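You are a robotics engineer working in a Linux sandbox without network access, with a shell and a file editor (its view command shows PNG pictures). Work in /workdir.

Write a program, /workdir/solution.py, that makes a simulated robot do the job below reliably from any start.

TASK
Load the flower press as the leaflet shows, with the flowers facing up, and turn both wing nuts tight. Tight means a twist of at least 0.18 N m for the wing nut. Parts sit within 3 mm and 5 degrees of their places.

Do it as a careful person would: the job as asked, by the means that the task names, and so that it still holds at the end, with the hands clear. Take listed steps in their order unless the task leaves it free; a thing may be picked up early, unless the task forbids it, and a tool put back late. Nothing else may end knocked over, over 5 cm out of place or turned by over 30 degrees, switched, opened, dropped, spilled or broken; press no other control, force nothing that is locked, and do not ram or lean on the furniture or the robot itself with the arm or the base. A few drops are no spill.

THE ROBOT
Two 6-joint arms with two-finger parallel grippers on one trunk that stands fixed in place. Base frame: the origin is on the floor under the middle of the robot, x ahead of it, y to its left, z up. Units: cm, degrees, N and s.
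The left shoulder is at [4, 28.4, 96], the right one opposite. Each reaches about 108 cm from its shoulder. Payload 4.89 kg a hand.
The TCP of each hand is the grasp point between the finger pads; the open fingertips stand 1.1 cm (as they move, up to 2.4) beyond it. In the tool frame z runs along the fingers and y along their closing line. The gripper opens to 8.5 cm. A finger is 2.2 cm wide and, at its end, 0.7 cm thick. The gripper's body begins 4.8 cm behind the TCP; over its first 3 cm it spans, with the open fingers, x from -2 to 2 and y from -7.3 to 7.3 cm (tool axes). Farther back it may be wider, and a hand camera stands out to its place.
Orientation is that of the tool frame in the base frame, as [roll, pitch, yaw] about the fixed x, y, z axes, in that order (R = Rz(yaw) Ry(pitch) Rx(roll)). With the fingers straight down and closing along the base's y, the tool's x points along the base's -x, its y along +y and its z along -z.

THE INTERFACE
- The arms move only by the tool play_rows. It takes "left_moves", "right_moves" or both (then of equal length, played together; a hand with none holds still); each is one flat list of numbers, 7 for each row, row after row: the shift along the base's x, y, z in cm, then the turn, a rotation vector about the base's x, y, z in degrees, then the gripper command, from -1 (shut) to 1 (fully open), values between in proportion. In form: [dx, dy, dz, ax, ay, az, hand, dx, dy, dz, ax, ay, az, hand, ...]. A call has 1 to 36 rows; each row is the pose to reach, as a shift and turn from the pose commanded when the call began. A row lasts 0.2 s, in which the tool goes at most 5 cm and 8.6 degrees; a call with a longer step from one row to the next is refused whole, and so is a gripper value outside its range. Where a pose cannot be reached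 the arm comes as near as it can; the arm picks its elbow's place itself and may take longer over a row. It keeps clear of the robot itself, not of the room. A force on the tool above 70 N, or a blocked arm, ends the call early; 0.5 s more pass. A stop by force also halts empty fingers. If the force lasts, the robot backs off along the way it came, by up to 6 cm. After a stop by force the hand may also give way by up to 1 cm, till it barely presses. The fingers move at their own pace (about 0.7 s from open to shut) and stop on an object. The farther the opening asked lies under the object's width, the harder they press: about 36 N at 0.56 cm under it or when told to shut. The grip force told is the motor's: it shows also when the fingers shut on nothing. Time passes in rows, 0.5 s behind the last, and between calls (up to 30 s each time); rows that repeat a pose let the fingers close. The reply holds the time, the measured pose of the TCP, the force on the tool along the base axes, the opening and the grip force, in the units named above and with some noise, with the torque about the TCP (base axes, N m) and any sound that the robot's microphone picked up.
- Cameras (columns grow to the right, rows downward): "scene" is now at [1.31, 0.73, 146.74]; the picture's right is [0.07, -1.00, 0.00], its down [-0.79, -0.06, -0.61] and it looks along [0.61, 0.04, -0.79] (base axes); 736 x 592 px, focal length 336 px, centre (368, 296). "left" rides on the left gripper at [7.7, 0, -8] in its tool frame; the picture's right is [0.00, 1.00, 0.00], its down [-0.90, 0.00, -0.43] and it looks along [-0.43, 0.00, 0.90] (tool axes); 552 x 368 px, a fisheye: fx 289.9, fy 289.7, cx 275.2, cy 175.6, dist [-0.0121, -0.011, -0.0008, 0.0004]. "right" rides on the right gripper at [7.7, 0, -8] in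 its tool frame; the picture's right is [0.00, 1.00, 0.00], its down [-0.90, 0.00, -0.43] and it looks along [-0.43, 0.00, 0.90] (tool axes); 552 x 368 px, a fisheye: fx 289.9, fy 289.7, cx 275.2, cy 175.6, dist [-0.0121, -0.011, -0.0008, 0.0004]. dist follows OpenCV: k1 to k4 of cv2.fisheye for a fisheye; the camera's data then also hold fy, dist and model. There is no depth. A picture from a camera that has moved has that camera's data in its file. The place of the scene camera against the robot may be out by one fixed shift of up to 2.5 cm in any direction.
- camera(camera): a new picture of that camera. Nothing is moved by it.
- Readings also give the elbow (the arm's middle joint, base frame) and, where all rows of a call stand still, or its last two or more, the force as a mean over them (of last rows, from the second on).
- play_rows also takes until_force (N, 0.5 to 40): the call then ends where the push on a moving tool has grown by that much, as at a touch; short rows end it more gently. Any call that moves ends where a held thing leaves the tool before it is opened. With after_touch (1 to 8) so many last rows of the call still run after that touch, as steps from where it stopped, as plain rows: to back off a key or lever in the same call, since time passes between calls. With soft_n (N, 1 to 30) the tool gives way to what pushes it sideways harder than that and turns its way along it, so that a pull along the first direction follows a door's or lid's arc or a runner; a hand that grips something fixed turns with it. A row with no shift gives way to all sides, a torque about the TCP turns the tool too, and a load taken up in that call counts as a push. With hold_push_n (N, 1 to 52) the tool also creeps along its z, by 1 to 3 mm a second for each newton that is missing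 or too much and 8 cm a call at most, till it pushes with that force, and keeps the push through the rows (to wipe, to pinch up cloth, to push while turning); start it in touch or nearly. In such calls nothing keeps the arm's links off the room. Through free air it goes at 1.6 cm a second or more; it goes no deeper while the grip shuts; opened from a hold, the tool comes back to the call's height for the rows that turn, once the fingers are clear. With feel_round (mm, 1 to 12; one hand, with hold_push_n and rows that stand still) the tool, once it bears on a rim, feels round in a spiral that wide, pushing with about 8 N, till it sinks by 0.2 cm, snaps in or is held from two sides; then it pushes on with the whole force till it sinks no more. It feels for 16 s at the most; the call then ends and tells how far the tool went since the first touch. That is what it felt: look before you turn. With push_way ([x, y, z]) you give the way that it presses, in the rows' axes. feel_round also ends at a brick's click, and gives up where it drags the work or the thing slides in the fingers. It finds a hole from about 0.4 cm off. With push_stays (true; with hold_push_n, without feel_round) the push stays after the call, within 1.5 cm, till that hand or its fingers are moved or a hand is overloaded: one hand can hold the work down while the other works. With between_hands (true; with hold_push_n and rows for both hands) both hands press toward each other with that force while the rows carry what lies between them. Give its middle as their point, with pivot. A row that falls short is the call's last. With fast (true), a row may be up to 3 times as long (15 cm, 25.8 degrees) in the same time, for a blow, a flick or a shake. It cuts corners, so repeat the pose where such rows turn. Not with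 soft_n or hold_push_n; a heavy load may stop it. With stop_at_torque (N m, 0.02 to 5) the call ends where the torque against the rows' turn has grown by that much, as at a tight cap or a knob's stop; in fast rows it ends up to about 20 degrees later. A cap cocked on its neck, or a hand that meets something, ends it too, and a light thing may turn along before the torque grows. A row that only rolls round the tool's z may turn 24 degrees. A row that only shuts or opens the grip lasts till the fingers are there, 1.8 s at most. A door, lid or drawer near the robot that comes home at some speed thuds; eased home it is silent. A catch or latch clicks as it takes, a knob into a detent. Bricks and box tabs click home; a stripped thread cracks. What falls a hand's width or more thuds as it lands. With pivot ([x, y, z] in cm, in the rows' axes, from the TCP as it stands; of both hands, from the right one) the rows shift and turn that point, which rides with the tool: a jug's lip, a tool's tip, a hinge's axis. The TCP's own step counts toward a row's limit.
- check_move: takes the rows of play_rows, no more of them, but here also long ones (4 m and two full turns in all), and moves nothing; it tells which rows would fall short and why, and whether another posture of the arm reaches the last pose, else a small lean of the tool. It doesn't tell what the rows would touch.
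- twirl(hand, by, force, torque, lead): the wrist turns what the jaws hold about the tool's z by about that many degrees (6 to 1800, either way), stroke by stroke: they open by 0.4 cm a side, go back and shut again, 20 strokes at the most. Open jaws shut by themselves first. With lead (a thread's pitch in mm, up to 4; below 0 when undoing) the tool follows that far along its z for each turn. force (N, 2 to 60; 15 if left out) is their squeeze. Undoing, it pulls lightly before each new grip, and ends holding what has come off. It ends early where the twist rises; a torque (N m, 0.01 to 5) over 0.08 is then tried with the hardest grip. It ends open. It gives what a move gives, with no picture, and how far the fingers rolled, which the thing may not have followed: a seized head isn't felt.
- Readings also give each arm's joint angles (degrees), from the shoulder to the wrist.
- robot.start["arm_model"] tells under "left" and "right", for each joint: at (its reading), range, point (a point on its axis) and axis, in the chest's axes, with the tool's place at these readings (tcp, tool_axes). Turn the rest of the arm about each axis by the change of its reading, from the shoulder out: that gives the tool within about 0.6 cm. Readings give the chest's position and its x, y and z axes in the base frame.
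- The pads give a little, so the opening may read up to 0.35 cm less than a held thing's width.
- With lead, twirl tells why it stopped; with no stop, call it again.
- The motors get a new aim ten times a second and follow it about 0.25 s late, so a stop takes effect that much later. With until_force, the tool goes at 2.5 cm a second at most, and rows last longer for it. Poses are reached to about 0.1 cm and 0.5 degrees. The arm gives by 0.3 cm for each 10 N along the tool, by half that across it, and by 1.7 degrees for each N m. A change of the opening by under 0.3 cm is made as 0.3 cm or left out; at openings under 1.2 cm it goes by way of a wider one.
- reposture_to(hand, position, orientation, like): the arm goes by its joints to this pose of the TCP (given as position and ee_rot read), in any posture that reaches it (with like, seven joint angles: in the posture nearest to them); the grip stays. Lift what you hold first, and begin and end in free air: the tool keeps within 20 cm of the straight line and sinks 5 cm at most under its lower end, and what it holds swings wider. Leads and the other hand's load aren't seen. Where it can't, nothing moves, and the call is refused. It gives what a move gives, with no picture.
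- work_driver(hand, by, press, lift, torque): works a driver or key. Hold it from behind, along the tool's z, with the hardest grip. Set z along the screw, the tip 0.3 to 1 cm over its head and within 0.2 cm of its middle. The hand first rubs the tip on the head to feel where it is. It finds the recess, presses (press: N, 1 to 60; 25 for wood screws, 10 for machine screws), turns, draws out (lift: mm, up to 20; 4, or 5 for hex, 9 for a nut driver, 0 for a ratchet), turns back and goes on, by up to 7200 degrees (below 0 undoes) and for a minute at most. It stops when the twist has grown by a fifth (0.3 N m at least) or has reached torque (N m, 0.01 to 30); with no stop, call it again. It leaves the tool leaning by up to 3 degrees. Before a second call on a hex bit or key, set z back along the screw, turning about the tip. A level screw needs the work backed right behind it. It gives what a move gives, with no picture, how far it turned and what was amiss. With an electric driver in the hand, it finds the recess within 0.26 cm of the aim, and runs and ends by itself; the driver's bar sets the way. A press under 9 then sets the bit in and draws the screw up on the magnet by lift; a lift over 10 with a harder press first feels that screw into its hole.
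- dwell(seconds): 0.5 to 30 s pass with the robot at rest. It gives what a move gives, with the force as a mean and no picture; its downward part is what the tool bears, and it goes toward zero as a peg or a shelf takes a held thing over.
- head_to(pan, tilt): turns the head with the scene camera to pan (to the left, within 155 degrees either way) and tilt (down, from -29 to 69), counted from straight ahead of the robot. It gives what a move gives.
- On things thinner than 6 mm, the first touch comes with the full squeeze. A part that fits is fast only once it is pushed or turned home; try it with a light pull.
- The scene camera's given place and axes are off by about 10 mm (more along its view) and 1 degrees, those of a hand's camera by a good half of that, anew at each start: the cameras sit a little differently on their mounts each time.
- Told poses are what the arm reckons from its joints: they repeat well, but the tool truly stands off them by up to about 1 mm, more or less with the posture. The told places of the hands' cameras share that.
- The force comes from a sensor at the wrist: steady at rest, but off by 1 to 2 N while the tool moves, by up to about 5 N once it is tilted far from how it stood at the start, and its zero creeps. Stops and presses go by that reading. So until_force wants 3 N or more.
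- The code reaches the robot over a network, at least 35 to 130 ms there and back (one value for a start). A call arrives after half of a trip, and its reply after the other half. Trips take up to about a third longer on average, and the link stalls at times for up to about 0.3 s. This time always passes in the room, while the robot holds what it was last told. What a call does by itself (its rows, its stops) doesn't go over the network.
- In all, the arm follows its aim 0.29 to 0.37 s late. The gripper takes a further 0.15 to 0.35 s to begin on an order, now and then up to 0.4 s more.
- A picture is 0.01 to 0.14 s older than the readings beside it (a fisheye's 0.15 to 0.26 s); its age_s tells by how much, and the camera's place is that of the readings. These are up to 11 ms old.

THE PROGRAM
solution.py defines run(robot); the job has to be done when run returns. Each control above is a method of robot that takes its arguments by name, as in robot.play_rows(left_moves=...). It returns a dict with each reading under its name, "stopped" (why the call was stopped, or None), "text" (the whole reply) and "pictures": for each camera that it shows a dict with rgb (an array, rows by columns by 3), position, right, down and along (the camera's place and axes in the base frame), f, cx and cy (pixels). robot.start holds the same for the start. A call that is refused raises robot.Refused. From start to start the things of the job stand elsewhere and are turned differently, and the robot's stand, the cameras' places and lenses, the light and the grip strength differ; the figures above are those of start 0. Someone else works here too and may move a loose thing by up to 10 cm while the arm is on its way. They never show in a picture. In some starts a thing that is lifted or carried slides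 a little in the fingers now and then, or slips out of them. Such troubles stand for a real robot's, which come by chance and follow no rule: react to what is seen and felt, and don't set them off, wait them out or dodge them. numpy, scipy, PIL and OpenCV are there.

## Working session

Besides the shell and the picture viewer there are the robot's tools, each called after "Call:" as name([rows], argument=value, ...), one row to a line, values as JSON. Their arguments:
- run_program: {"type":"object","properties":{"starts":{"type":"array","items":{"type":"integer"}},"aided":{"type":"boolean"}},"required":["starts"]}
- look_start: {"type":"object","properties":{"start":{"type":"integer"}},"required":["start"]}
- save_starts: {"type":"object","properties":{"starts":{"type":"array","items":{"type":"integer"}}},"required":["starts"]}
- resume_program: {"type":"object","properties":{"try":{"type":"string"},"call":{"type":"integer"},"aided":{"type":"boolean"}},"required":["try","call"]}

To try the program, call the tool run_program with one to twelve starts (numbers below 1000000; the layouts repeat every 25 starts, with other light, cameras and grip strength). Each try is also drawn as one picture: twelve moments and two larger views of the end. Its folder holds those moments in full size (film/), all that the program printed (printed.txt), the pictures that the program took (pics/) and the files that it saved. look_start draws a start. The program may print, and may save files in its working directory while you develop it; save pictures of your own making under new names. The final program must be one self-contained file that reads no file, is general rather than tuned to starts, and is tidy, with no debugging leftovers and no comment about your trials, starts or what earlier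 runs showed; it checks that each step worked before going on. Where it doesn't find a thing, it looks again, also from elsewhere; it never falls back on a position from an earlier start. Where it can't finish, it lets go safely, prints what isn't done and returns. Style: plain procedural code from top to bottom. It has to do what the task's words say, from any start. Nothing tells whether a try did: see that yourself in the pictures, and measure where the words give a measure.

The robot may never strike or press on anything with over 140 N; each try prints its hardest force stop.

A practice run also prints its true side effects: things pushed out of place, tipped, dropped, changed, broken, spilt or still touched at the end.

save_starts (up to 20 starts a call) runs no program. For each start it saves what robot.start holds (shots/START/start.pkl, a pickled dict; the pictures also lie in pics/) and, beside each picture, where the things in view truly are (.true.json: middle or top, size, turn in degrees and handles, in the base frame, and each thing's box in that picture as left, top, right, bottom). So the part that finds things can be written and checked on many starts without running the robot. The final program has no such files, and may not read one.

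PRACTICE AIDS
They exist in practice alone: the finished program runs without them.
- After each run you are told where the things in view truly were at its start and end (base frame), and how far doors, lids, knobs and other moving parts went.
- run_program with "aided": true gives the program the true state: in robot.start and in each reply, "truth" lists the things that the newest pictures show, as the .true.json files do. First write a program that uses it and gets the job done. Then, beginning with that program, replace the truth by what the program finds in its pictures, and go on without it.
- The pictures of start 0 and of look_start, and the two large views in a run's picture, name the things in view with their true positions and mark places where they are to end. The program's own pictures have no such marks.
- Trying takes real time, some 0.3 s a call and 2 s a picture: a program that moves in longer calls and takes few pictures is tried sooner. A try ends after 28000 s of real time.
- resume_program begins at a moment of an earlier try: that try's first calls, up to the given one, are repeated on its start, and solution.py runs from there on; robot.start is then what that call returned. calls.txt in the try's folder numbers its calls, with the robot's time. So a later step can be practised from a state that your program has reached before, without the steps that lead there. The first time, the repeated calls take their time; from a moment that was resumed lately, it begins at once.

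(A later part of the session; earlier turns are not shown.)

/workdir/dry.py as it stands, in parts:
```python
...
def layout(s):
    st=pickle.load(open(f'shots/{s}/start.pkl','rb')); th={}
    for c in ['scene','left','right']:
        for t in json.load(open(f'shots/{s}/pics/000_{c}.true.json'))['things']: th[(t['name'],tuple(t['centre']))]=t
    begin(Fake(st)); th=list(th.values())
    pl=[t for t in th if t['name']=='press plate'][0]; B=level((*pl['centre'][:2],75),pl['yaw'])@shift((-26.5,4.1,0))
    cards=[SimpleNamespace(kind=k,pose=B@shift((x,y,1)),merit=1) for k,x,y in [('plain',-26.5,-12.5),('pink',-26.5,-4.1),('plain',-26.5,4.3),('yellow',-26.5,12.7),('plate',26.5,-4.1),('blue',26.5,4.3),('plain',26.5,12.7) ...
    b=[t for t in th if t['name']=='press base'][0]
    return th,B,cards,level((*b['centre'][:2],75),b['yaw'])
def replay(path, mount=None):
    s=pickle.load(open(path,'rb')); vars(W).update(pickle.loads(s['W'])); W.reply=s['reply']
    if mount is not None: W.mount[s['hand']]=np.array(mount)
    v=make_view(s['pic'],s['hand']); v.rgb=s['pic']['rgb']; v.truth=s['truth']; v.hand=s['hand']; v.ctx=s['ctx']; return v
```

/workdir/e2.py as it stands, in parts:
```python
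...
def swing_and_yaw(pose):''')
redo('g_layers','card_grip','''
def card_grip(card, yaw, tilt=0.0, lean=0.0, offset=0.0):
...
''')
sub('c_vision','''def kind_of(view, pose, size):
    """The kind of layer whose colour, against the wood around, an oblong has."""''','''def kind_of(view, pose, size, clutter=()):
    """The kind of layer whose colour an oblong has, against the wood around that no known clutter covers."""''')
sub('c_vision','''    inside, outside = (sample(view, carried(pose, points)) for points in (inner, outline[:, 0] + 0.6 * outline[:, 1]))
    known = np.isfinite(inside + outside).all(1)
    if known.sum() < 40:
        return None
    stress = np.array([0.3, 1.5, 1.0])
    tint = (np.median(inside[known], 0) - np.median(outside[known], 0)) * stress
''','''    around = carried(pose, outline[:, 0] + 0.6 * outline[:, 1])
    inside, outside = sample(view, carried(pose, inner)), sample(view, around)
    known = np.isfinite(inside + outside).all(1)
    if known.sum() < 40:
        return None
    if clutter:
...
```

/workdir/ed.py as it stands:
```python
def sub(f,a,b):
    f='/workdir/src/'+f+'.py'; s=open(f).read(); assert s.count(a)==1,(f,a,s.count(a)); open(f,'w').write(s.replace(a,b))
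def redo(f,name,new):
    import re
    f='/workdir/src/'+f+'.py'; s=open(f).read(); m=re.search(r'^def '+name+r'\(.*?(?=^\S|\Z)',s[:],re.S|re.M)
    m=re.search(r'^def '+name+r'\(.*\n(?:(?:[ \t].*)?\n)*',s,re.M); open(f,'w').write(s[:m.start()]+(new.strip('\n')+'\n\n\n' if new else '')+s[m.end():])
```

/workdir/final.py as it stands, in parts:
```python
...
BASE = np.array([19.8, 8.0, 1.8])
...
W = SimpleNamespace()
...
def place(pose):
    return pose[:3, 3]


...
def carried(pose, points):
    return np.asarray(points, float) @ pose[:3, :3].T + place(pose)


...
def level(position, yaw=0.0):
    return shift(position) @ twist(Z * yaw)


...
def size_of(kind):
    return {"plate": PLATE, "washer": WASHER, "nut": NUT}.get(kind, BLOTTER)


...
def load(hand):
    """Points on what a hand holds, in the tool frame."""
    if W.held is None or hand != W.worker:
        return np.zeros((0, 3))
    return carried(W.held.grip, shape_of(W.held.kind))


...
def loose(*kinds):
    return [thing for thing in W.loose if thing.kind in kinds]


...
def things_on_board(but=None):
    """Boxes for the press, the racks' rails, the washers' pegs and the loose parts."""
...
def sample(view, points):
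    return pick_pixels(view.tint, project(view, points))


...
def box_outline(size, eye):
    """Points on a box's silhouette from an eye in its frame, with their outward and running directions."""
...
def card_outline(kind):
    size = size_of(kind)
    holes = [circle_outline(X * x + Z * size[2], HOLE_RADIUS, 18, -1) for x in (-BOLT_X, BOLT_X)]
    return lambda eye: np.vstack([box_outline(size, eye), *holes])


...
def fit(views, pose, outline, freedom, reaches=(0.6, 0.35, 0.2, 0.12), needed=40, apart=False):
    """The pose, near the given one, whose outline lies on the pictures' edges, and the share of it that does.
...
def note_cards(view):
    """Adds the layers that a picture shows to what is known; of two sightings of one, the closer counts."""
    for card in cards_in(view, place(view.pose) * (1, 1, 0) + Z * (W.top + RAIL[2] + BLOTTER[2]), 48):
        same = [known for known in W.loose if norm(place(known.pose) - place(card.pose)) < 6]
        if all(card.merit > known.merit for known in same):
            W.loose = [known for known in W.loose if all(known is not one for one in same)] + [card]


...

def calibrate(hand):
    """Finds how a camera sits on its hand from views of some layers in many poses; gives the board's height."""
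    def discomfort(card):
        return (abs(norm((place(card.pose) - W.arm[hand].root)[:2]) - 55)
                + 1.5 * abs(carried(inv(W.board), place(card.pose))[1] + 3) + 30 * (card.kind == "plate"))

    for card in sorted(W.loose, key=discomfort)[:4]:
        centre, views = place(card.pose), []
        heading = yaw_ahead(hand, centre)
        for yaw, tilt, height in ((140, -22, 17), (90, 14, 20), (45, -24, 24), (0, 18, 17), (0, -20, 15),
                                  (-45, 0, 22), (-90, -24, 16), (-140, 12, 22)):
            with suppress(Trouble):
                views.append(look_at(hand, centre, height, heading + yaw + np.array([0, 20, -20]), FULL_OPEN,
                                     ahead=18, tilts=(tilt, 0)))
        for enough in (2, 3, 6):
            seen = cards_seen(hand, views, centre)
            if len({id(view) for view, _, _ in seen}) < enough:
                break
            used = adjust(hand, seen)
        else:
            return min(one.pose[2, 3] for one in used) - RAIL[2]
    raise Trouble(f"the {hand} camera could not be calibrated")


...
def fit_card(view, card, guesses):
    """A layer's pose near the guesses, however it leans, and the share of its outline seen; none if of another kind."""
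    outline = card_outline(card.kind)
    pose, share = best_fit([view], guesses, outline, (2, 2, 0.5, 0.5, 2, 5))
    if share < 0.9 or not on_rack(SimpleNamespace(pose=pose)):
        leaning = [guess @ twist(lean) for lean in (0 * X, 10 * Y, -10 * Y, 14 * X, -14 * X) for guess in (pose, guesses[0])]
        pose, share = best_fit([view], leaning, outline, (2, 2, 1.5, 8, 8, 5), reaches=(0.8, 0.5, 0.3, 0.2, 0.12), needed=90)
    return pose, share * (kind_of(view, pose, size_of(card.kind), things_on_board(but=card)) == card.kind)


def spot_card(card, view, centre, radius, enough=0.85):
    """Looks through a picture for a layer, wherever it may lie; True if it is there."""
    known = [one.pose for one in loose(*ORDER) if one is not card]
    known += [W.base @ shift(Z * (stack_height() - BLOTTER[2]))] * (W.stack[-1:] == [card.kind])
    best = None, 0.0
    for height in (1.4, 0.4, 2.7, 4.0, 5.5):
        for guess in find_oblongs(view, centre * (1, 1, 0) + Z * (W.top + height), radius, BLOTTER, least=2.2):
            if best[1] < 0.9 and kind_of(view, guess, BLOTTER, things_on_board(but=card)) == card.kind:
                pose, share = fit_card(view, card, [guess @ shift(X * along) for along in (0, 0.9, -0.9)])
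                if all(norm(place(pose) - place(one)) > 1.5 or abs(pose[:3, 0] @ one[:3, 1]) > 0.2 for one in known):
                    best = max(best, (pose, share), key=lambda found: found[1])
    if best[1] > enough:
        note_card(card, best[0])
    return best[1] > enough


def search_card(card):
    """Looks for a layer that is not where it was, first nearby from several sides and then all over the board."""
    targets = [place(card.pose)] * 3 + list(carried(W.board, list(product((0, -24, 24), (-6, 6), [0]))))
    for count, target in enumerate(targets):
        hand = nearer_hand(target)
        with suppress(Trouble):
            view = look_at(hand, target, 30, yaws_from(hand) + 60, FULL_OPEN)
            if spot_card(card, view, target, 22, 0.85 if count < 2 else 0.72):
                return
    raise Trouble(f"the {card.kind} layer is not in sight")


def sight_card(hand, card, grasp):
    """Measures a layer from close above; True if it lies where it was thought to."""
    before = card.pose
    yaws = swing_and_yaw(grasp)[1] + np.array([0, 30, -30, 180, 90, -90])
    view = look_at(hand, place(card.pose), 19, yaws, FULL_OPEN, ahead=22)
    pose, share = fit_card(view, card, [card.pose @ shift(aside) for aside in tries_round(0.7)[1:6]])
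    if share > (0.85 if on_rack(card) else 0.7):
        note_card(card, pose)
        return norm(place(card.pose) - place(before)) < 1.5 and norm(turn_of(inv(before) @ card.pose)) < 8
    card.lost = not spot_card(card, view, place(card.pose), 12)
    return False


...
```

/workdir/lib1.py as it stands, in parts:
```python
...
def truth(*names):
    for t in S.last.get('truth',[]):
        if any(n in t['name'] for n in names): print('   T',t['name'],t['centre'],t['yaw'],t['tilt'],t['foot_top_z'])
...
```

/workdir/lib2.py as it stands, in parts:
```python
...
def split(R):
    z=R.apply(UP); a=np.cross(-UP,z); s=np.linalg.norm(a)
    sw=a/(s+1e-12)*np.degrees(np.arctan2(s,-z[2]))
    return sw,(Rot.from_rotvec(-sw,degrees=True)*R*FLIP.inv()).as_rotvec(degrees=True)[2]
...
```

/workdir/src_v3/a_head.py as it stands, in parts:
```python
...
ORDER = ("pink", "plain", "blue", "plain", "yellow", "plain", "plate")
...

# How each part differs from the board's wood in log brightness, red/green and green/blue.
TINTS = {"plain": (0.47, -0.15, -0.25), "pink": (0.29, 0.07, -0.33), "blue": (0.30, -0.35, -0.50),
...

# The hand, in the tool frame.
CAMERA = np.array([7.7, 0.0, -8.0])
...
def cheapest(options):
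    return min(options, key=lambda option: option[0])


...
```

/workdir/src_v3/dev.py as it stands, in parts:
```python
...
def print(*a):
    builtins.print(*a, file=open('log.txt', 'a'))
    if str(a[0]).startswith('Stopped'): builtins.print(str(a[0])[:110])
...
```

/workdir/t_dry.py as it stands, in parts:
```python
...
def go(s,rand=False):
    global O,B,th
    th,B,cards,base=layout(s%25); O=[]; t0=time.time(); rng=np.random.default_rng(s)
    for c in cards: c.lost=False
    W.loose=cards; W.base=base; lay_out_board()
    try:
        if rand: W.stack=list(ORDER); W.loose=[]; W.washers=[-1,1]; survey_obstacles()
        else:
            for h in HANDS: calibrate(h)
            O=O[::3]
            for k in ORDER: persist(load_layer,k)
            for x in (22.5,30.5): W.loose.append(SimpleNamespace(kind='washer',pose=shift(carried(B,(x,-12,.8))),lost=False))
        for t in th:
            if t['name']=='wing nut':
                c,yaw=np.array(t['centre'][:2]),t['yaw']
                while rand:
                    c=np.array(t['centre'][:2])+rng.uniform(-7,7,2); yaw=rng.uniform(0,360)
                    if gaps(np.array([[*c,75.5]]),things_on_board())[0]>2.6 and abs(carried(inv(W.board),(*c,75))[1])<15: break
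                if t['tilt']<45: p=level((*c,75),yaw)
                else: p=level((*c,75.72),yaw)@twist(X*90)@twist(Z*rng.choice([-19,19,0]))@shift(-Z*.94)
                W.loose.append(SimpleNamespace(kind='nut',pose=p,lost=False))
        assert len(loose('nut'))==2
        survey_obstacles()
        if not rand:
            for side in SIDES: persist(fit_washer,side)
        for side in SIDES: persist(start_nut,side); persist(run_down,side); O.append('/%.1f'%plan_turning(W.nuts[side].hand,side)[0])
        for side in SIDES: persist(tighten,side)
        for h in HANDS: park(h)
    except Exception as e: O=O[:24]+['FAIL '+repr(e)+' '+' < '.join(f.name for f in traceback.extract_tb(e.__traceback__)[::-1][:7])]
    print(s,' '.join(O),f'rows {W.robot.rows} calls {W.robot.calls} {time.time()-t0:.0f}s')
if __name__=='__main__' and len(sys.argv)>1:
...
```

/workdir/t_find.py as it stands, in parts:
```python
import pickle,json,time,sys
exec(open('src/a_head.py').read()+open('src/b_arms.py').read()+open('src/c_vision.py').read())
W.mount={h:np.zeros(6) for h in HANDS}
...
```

View /workdir/m.png

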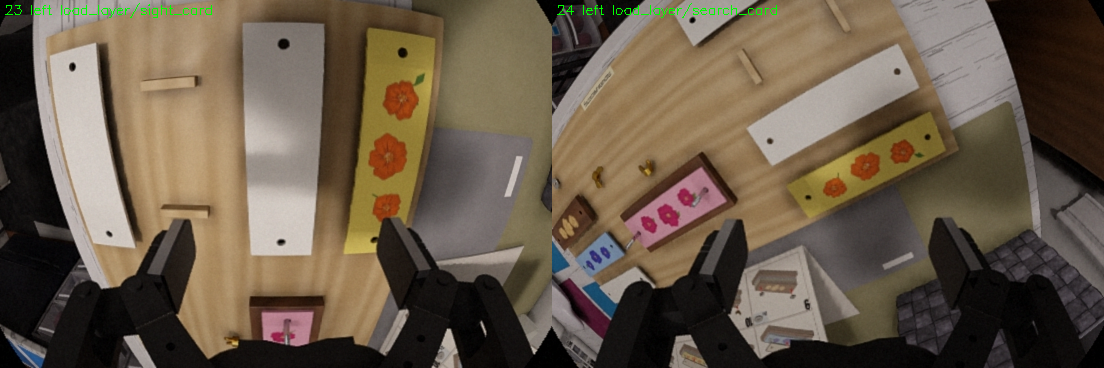

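```bash
cd /workdir && cat > t_c.py <<'E'
exec(open('dry.py').read())
import glob
rows=[]
for f in sorted(glob.glob('runs/03[27]*/p*.pkl')+glob.glob('runs/027*/p*.pkl'))[int(sys.argv[1])::2]:
    s=pickle.load(open(f,'rb'))
    if not s['truth'] or not set(s['ctx'])&{'survey','sight_card','search_card'}: continue
    v=replay(f)
    for t in v.truth:
        k='plate' if t['name']=='press plate' else 'base' if t['name']=='press base' else t['name'].split()[0] if 'blotter' in t['name'] else None
        if not k or t['tilt']>3: continue
        size=BASE if k=='base' else size_of(k)
        if k=='base' and W.stack: continue
        if W.base is not None and k!='base' and norm(place(W.base)[:2]-t['centre'][:2])<3: continue
        pose=level((*t['centre'][:2],75 if k=='base' else t['centre'][2]-size[2]/2),t['yaw'])
        pose,q=fit([v],pose,base_outline if k=='base' else card_outline(k),(2,2,.8,2,2,5),needed=80)
        if q<.8: continue
        eye=carried(inv(pose),place(v.pose)); o=box_outline(size,eye)
        inner=(o[:,0]-.35*o[:,1])*(1,1,0)+Z*size[2]; around=carried(pose,o[:,0]+.6*o[:,1])
        i,u=sample(v,carried(pose,inner)),sample(v,around); kn=np.isfinite(i+u).all(1)
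        if kn.sum()<40: continue
        mid=sample(v,carried(pose,[(x,y,size[2]) for x in np.linspace(-6,6,25) for y in (-.8,0,.8)])); mid=mid[np.isfinite(mid).all(1)]
        rows.append((f,k,np.median(i[kn],0),np.median(u[kn],0),np.median((i-u)[kn],0),np.percentile(norm((mid-np.median(i[kn],0))[:,1:],axis=1),70) if len(mid)>10 else np.nan))
pickle.dump(rows,open(f'col{sys.argv[1]}.pkl','wb'))
E
(python t_c.py 0 & python t_c.py 1; wait); python - <<'E'
import pickle,numpy as np
rows=pickle.load(open('/workdir/col0.pkl','rb'))+pickle.load(open('/workdir/col1.pkl','rb'))
np.set_printoptions(precision=2,suppress=True,linewidth=200)
for k in ('plain','pink','blue','yellow','plate','base'):
    r=[x for x in rows if x[1]==k]; print(k,len(r))
    for nm,a in (('in',[x[2] for x in r]),('out',[x[3] for x in r]),('diff',[x[2]-x[3] for x in r]),('mdiff',[x[4] for x in r])):
        print('  ',nm,np.percentile(a,[0,2,50,98,100],axis=0).T.round(2).tolist())
    print('   flowers',np.nanpercentile([x[5] for x in r],[0,2,50,98,100]))
E
```

```text
plain 991
   in [[4.86, 4.99, 5.36, 5.55, 5.56], [-0.05, -0.02, 0.03, 0.08, 0.15], [-0.05, -0.02, 0.02, 0.07, 0.25]]
   out [[4.07, 4.4, 4.89, 5.23, 5.5], [-0.0, 0.09, 0.17, 0.24, 0.27], [-0.02, 0.14, 0.28, 0.39, 0.46]]
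   diff [[-0.13, 0.25, 0.45, 0.76, 1.11], [-0.21, -0.18, -0.14, -0.09, 0.08], [-0.38, -0.33, -0.25, -0.12, 0.18]]
   mdiff [[-0.13, 0.28, 0.46, 0.7, 1.06], [-0.2, -0.18, -0.14, -0.07, 0.08], [-0.38, -0.33, -0.25, -0.09, 0.18]]
   flowers [0.   0.   0.01 0.02 0.28]
pink 313
   in [[4.7, 4.82, 5.21, 5.45, 5.52], [0.12, 0.16, 0.28, 0.38, 0.4], [-0.17, -0.16, -0.11, -0.05, -0.03]]
   out [[4.28, 4.44, 4.9, 5.19, 5.28], [0.07, 0.1, 0.17, 0.24, 0.25], [0.14, 0.18, 0.27, 0.37, 0.39]]
   diff [[-0.1, 0.11, 0.31, 0.45, 0.52], [0.02, 0.03, 0.11, 0.17, 0.18], [-0.47, -0.45, -0.37, -0.29, -0.24]]
   mdiff [[0.13, 0.21, 0.31, 0.43, 0.49], [0.02, 0.04, 0.11, 0.16, 0.17], [-0.47, -0.45, -0.37, -0.29, -0.25]]
   flowers [0.67 0.7  0.87 1.16 1.18]
blue 149
   in [[4.6, 4.76, 5.09, 5.33, 5.39], [-0.26, -0.22, -0.15, -0.08, 0.09], [-0.23, -0.21, -0.14, -0.09, 0.07]]
   out [[4.18, 4.36, 4.68, 4.96, 5.06], [-0.13, 0.09, 0.17, 0.23, 0.28], [-0.09, 0.11, 0.28, 0.37, 0.39]]
   diff [[-0.22, 0.05, 0.39, 0.68, 0.88], [-0.38, -0.38, -0.32, -0.2, -0.04], [-0.52, -0.52, -0.43, -0.22, -0.05]]
   mdiff [[-0.34, 0.15, 0.39, 0.72, 0.87], [-0.38, -0.38, -0.32, -0.12, -0.04], [-0.53, -0.52, -0.43, -0.2, -0.13]]
   flowers [0.26 0.36 0.61 0.8  0.82]
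yellow 425
   in [[4.54, 4.59, 5.05, 5.32, 5.43], [-0.01, 0.03, 0.09, 0.15, 0.16], [0.28, 0.44, 0.61, 0.81, 0.82]]
   out [[3.64, 4.21, 4.74, 5.08, 5.18], [0.01, 0.07, 0.18, 0.24, 0.26], [0.16, 0.21, 0.32, 0.42, 0.43]]
   diff [[0.07, 0.13, 0.3, 0.49, 1.4], [-0.13, -0.12, -0.09, -0.01, 0.08], [0.05, 0.18, 0.31, 0.4, 0.42]]
   mdiff [[0.09, 0.16, 0.3, 0.45, 1.19], [-0.13, -0.11, -0.09, -0.0, 0.1], [0.12, 0.17, 0.3, 0.38, 0.4]]
   flowers [0.42 0.48 0.69 0.77 0.81]
plate 131
   in [[3.83, 3.86, 4.32, 4.62, 4.68], [0.07, 0.23, 0.34, 0.43, 0.5], [0.02, 0.16, 0.3, 0.39, 0.49]]
   out [[3.5, 4.34, 4.81, 5.09, 5.12], [0.08, 0.1, 0.18, 0.25, 0.44], [0.17, 0.2, 0.29, 0.41, 0.43]]
   diff [[-0.84, -0.75, -0.48, 0.03, 0.7], [-0.09, 0.08, 0.16, 0.24, 0.27], [-0.23, -0.11, -0.0, 0.1, 0.15]]
   mdiff [[-0.82, -0.72, -0.47, 0.03, 0.19], [0.01, 0.07, 0.16, 0.25, 0.29], [-0.12, -0.1, -0.01, 0.13, 0.15]]
   flowers [0.13 0.14 0.2  0.28 0.35]
base 121
   in [[3.71, 3.88, 4.4, 4.71, 4.8], [0.22, 0.23, 0.34, 0.42, 0.43], [0.14, 0.17, 0.29, 0.39, 0.43]]
   out [[3.91, 4.22, 4.86, 5.15, 5.28], [0.08, 0.1, 0.18, 0.24, 0.26], [0.17, 0.2, 0.29, 0.4, 0.45]]
   diff [[-0.66, -0.61, -0.44, -0.26, -0.2], [0.07, 0.1, 0.16, 0.19, 0.21], [-0.12, -0.1, -0.0, 0.05, 0.09]]
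   mdiff [[-0.68, -0.56, -0.44, -0.25, -0.2], [0.09, 0.1, 0.16, 0.2, 0.22], [-0.13, -0.1, 0.0, 0.07, 0.09]]
   flowers [0.03 0.03 0.06 0.31 0.36]
```

```bash
cd /workdir && python - <<'E'
import pickle,numpy as np
from collections import Counter
rows=pickle.load(open('/workdir/col0.pkl','rb'))+pickle.load(open('/workdir/col1.pkl','rb'))
T={'plain':(.03,.02,0),'pink':(.28,-.11,.87),'blue':(-.15,-.14,.6),'yellow':(.09,.61,.7),'plate':(.34,.3,.15)}
for w in ((1,.7,.25),(1,.6,.3),(1,.7,.0)):
    C=Counter(); dd={k:[] for k in list(T)+['base']}; mg=[]
    for f,k,i,u,md,fl in rows:
        if np.isnan(fl): continue
        d={kk:np.linalg.norm((np.array([*i[1:],fl])-t)*w) for kk,t in T.items()}; b=min(d,key=d.get); dd[k].append(d[k if k!='base' else 'plate'])
        mg.append(min(v for kk,v in d.items() if kk!=k.replace('base','plate'))-dd[k][-1])
        if b!=k.replace('base','plate'): C[k,b]+=1; print(f,k,b,i.round(2),round(fl,2))
    print(w,C,{k:np.percentile(v,[50,99,100]).round(2).tolist() for k,v in dd.items()},np.percentile(mg,[0,.5,2,10]).round(2))
E
```

```text
runs/032_start105/p006.pkl plate plain [4.51 0.17 0.15] 0.2
runs/037_start203/p018.pkl blue plain [ 4.6   0.02 -0.04] 0.39
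runs/037_start208/p006.pkl blue plain [4.97 0.09 0.07] 0.59
runs/027_start18/p008.pkl plain plate [5.23 0.15 0.25] 0.23
runs/037_start202/p018.pkl plate plain [4.64 0.07 0.02] 0.35
(1, 0.7, 0.25) Counter({('plate', 'plain'): 2, ('blue', 'plain'): 2, ('plain', 'plate'): 1}) {'plain': [0.03, 0.09, 0.21], 'pink': [0.05, 0.14, 0.16], 'blue': [0.04, 0.16, 0.28], 'yellow': [0.06, 0.16, 0.24], 'plate': [0.05, 0.2, 0.34], 'base': [0.05, 0.14, 0.17]} [-0.24  0.08  0.13  0.19]
runs/032_start105/p006.pkl plate plain [4.51 0.17 0.15] 0.2
runs/037_start203/p018.pkl blue plain [ 4.6   0.02 -0.04] 0.39
runs/037_start208/p006.pkl blue plain [4.97 0.09 0.07] 0.59
runs/027_start18/p008.pkl plain plate [5.23 0.15 0.25] 0.23
runs/037_start202/p018.pkl plate plain [4.64 0.07 0.02] 0.35
(1, 0.6, 0.3) Counter({('plate', 'plain'): 2, ('blue', 'plain'): 2, ('plain', 'plate'): 1}) {'plain': [0.02, 0.08, 0.2], 'pink': [0.05, 0.14, 0.16], 'blue': [0.04, 0.16, 0.27], 'yellow': [0.06, 0.14, 0.21], 'plate': [0.05, 0.19, 0.32], 'base': [0.06, 0.13, 0.16]} [-0.21  0.08  0.14  0.2 ]
runs/032_start105/p006.pkl plate plain [4.51 0.17 0.15] 0.2
runs/037_start203/p018.pkl blue plain [ 4.6   0.02 -0.04] 0.39
runs/037_start208/p006.pkl blue plain [4.97 0.09 0.07] 0.59
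runs/027_start1/p002.pkl pink plain [ 5.34  0.12 -0.12] 0.8
runs/027_start1/p012.pkl pink plain [ 5.52  0.12 -0.12] 0.85
runs/027_start18/p008.pkl plain plate [5.23 0.15 0.25] 0.23
runs/037_start200/p011.pkl yellow plate [5.07 0.14 0.28] 0.78
runs/037_start202/p018.pkl plate plain [4.64 0.07 0.02] 0.35
(1, 0.7, 0.0) Counter({('plate', 'plain'): 2, ('blue', 'plain'): 2, ('pink', 'plain'): 2, ('plain', 'plate'): 1, ('yellow', 'plate'): 1}) {'plain': [0.03, 0.09, 0.2], 'pink': [0.05, 0.14, 0.16], 'blue': [0.03, 0.15, 0.28], 'yellow': [0.05, 0.16, 0.24], 'plate': [0.05, 0.2, 0.33], 'base': [0.05, 0.14, 0.17]} [-0.29  0.02  0.08  0.14]
```

```bash
cd /workdir && python - <<'E'
from ed import *
redo('c_vision','kind_of','''
def kind_of(view, pose, size):
    """The kind of layer whose colour and print an oblong has, or None."""
    outline = box_outline(size * (1, 1, 0), Z)
    rim = sample(view, carried(pose, outline[:, 0] - 0.35 * outline[:, 1] + Z * size[2]))
    middle = sample(view, carried(pose, list(product(np.linspace(-6, 6, 25), (-0.8, 0, 0.8), size[2:]))))
    rim, middle = (values[np.isfinite(values).all(1), 1:] for values in (rim, middle))
    if len(rim) < 40 or len(middle) < 12:
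        return None
    colour = np.median(rim, 0)
    looks = np.append(colour, np.percentile(norm(middle - colour, axis=1), 70))
    unlike, kind = cheapest((norm((looks - usual) * (1.0, 0.6, 0.3)), kind) for kind, usual in LOOKS.items())
    return kind if unlike < 0.25 else None
''')
s=open('src/a_head.py').read()
i=s.index('# How each part differs'); j=s.index('# The hand, in the tool')
s=s[:i]+'''# Each layer's log red/green and green/blue, and how far its print stands out from them.
LOOKS = {"plain": (0.03, 0.02, 0.0), "pink": (0.28, -0.11, 0.85), "blue": (-0.15, -0.14, 0.6),
         "yellow": (0.09, 0.61, 0.7), "plate": (0.34, 0.30, 0.15)}

'''+s[j:]
open('src/a_head.py','w').write(s)
sub('g_layers',', things_on_board(but=card)) == card.kind)',') == card.kind)')
sub('g_layers','BLOTTER, things_on_board(but=card)) == card.kind','BLOTTER) == card.kind')
E
./build.sh
cat > t1.py <<'E'
exec(open('dry.py').read())
import glob
# survey test: start pictures + the first survey looks, without calibration
for d in sorted(glob.glob('runs/03[27]*'))[int(sys.argv[1])::2]:
    t0=time.time(); v=replay(d+'/p001.pkl'); W.loose=[]; W.racks=[]; truth={}; used=0
    for n in range(1,13):
        s=pickle.load(open(f'{d}/p{n:03d}.pkl','rb'))
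        if 'calibrate' in s['ctx']: break
        keep=W.loose; v=replay(f'{d}/p{n:03d}.pkl'); W.loose=keep if n>1 else []; note_cards(v); used=n
        for t in v.truth: truth[tuple(t['centre'])]=t['name']
        if all(len(loose(k))>=ORDER.count(k) for k in ORDER): break
    out=[]
    for c in W.loose:
        t=min(truth,key=lambda t:norm(t[:2]-place(c.pose)[:2])); e=norm(t[:2]-place(c.pose)[:2])
        out.append(c.kind+('' if c.kind in truth[t] and e<2 else f'!!{truth[t]}{e:.1f}'))
    print(d[5:],used,len(out),out,f'{time.time()-t0:.0f}s',flush=True)
E
(python t1.py 0 & python t1.py 1; wait)
```

```text
1840 final.py
032_start100 2 7 ['plain', 'yellow', 'pink', 'plain', 'blue', 'plain', 'plate'] 5s
032_start102 2 6 ['plain', 'pink', 'yellow', 'plain', 'blue', 'plain'] 6s
032_start103 2 7 ['plain', 'pink', 'yellow', 'plain', 'blue', 'plain', 'plate'] 5s
032_start105 2 7 ['plain', 'pink', 'yellow', 'blue', 'plain', 'plate', 'plain'] 6s
032_start110 3 7 ['plain', 'pink', 'plain', 'blue', 'plain', 'yellow', 'plate'] 9s
032_start106 4 7 ['plain', 'pink', 'plain', 'blue', 'plain', 'yellow', 'plate'] 12s
037_start201 2 6 ['plain', 'pink', 'yellow', 'plain', 'blue', 'plain'] 6s
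037_start200 2 6 ['plain', 'pink', 'yellow', 'plain', 'blue', 'plain'] 6s
037_start203 2 7 ['plain', 'yellow', 'pink', 'plain', 'blue', 'plain', 'plate'] 5s
037_start202 2 7 ['plain', 'pink', 'yellow', 'plain', 'blue', 'plain', 'plate'] 6s
037_start205 2 7 ['plain', 'pink', 'yellow', 'plain', 'plate', 'blue', 'plain'] 7s
037_start204 2 6 ['plain', 'pink', 'yellow', 'plain', 'blue', 'plain'] 7s
037_start207 2 7 ['plain', 'pink', 'yellow', 'plain', 'blue', 'plain', 'plate'] 7s
037_start206 2 7 ['plain', 'yellow', 'pink', 'plain', 'blue', 'plain', 'plate'] 6s
037_start209 2 7 ['plain', 'pink', 'yellow', 'plain', 'blue', 'plain', 'plate'] 6s
037_start208 2 7 ['plain', 'pink', 'yellow', 'blue', 'plain', 'plate', 'plain'] 6s
037_start211 2 7 ['plain', 'pink', 'yellow', 'plain', 'blue', 'plain!!plain blotter2.2', 'plate'] 6s
037_start210 3 7 ['plain', 'blue', 'plate', 'plain', 'plain', 'pink', 'yellow'] 8s
```

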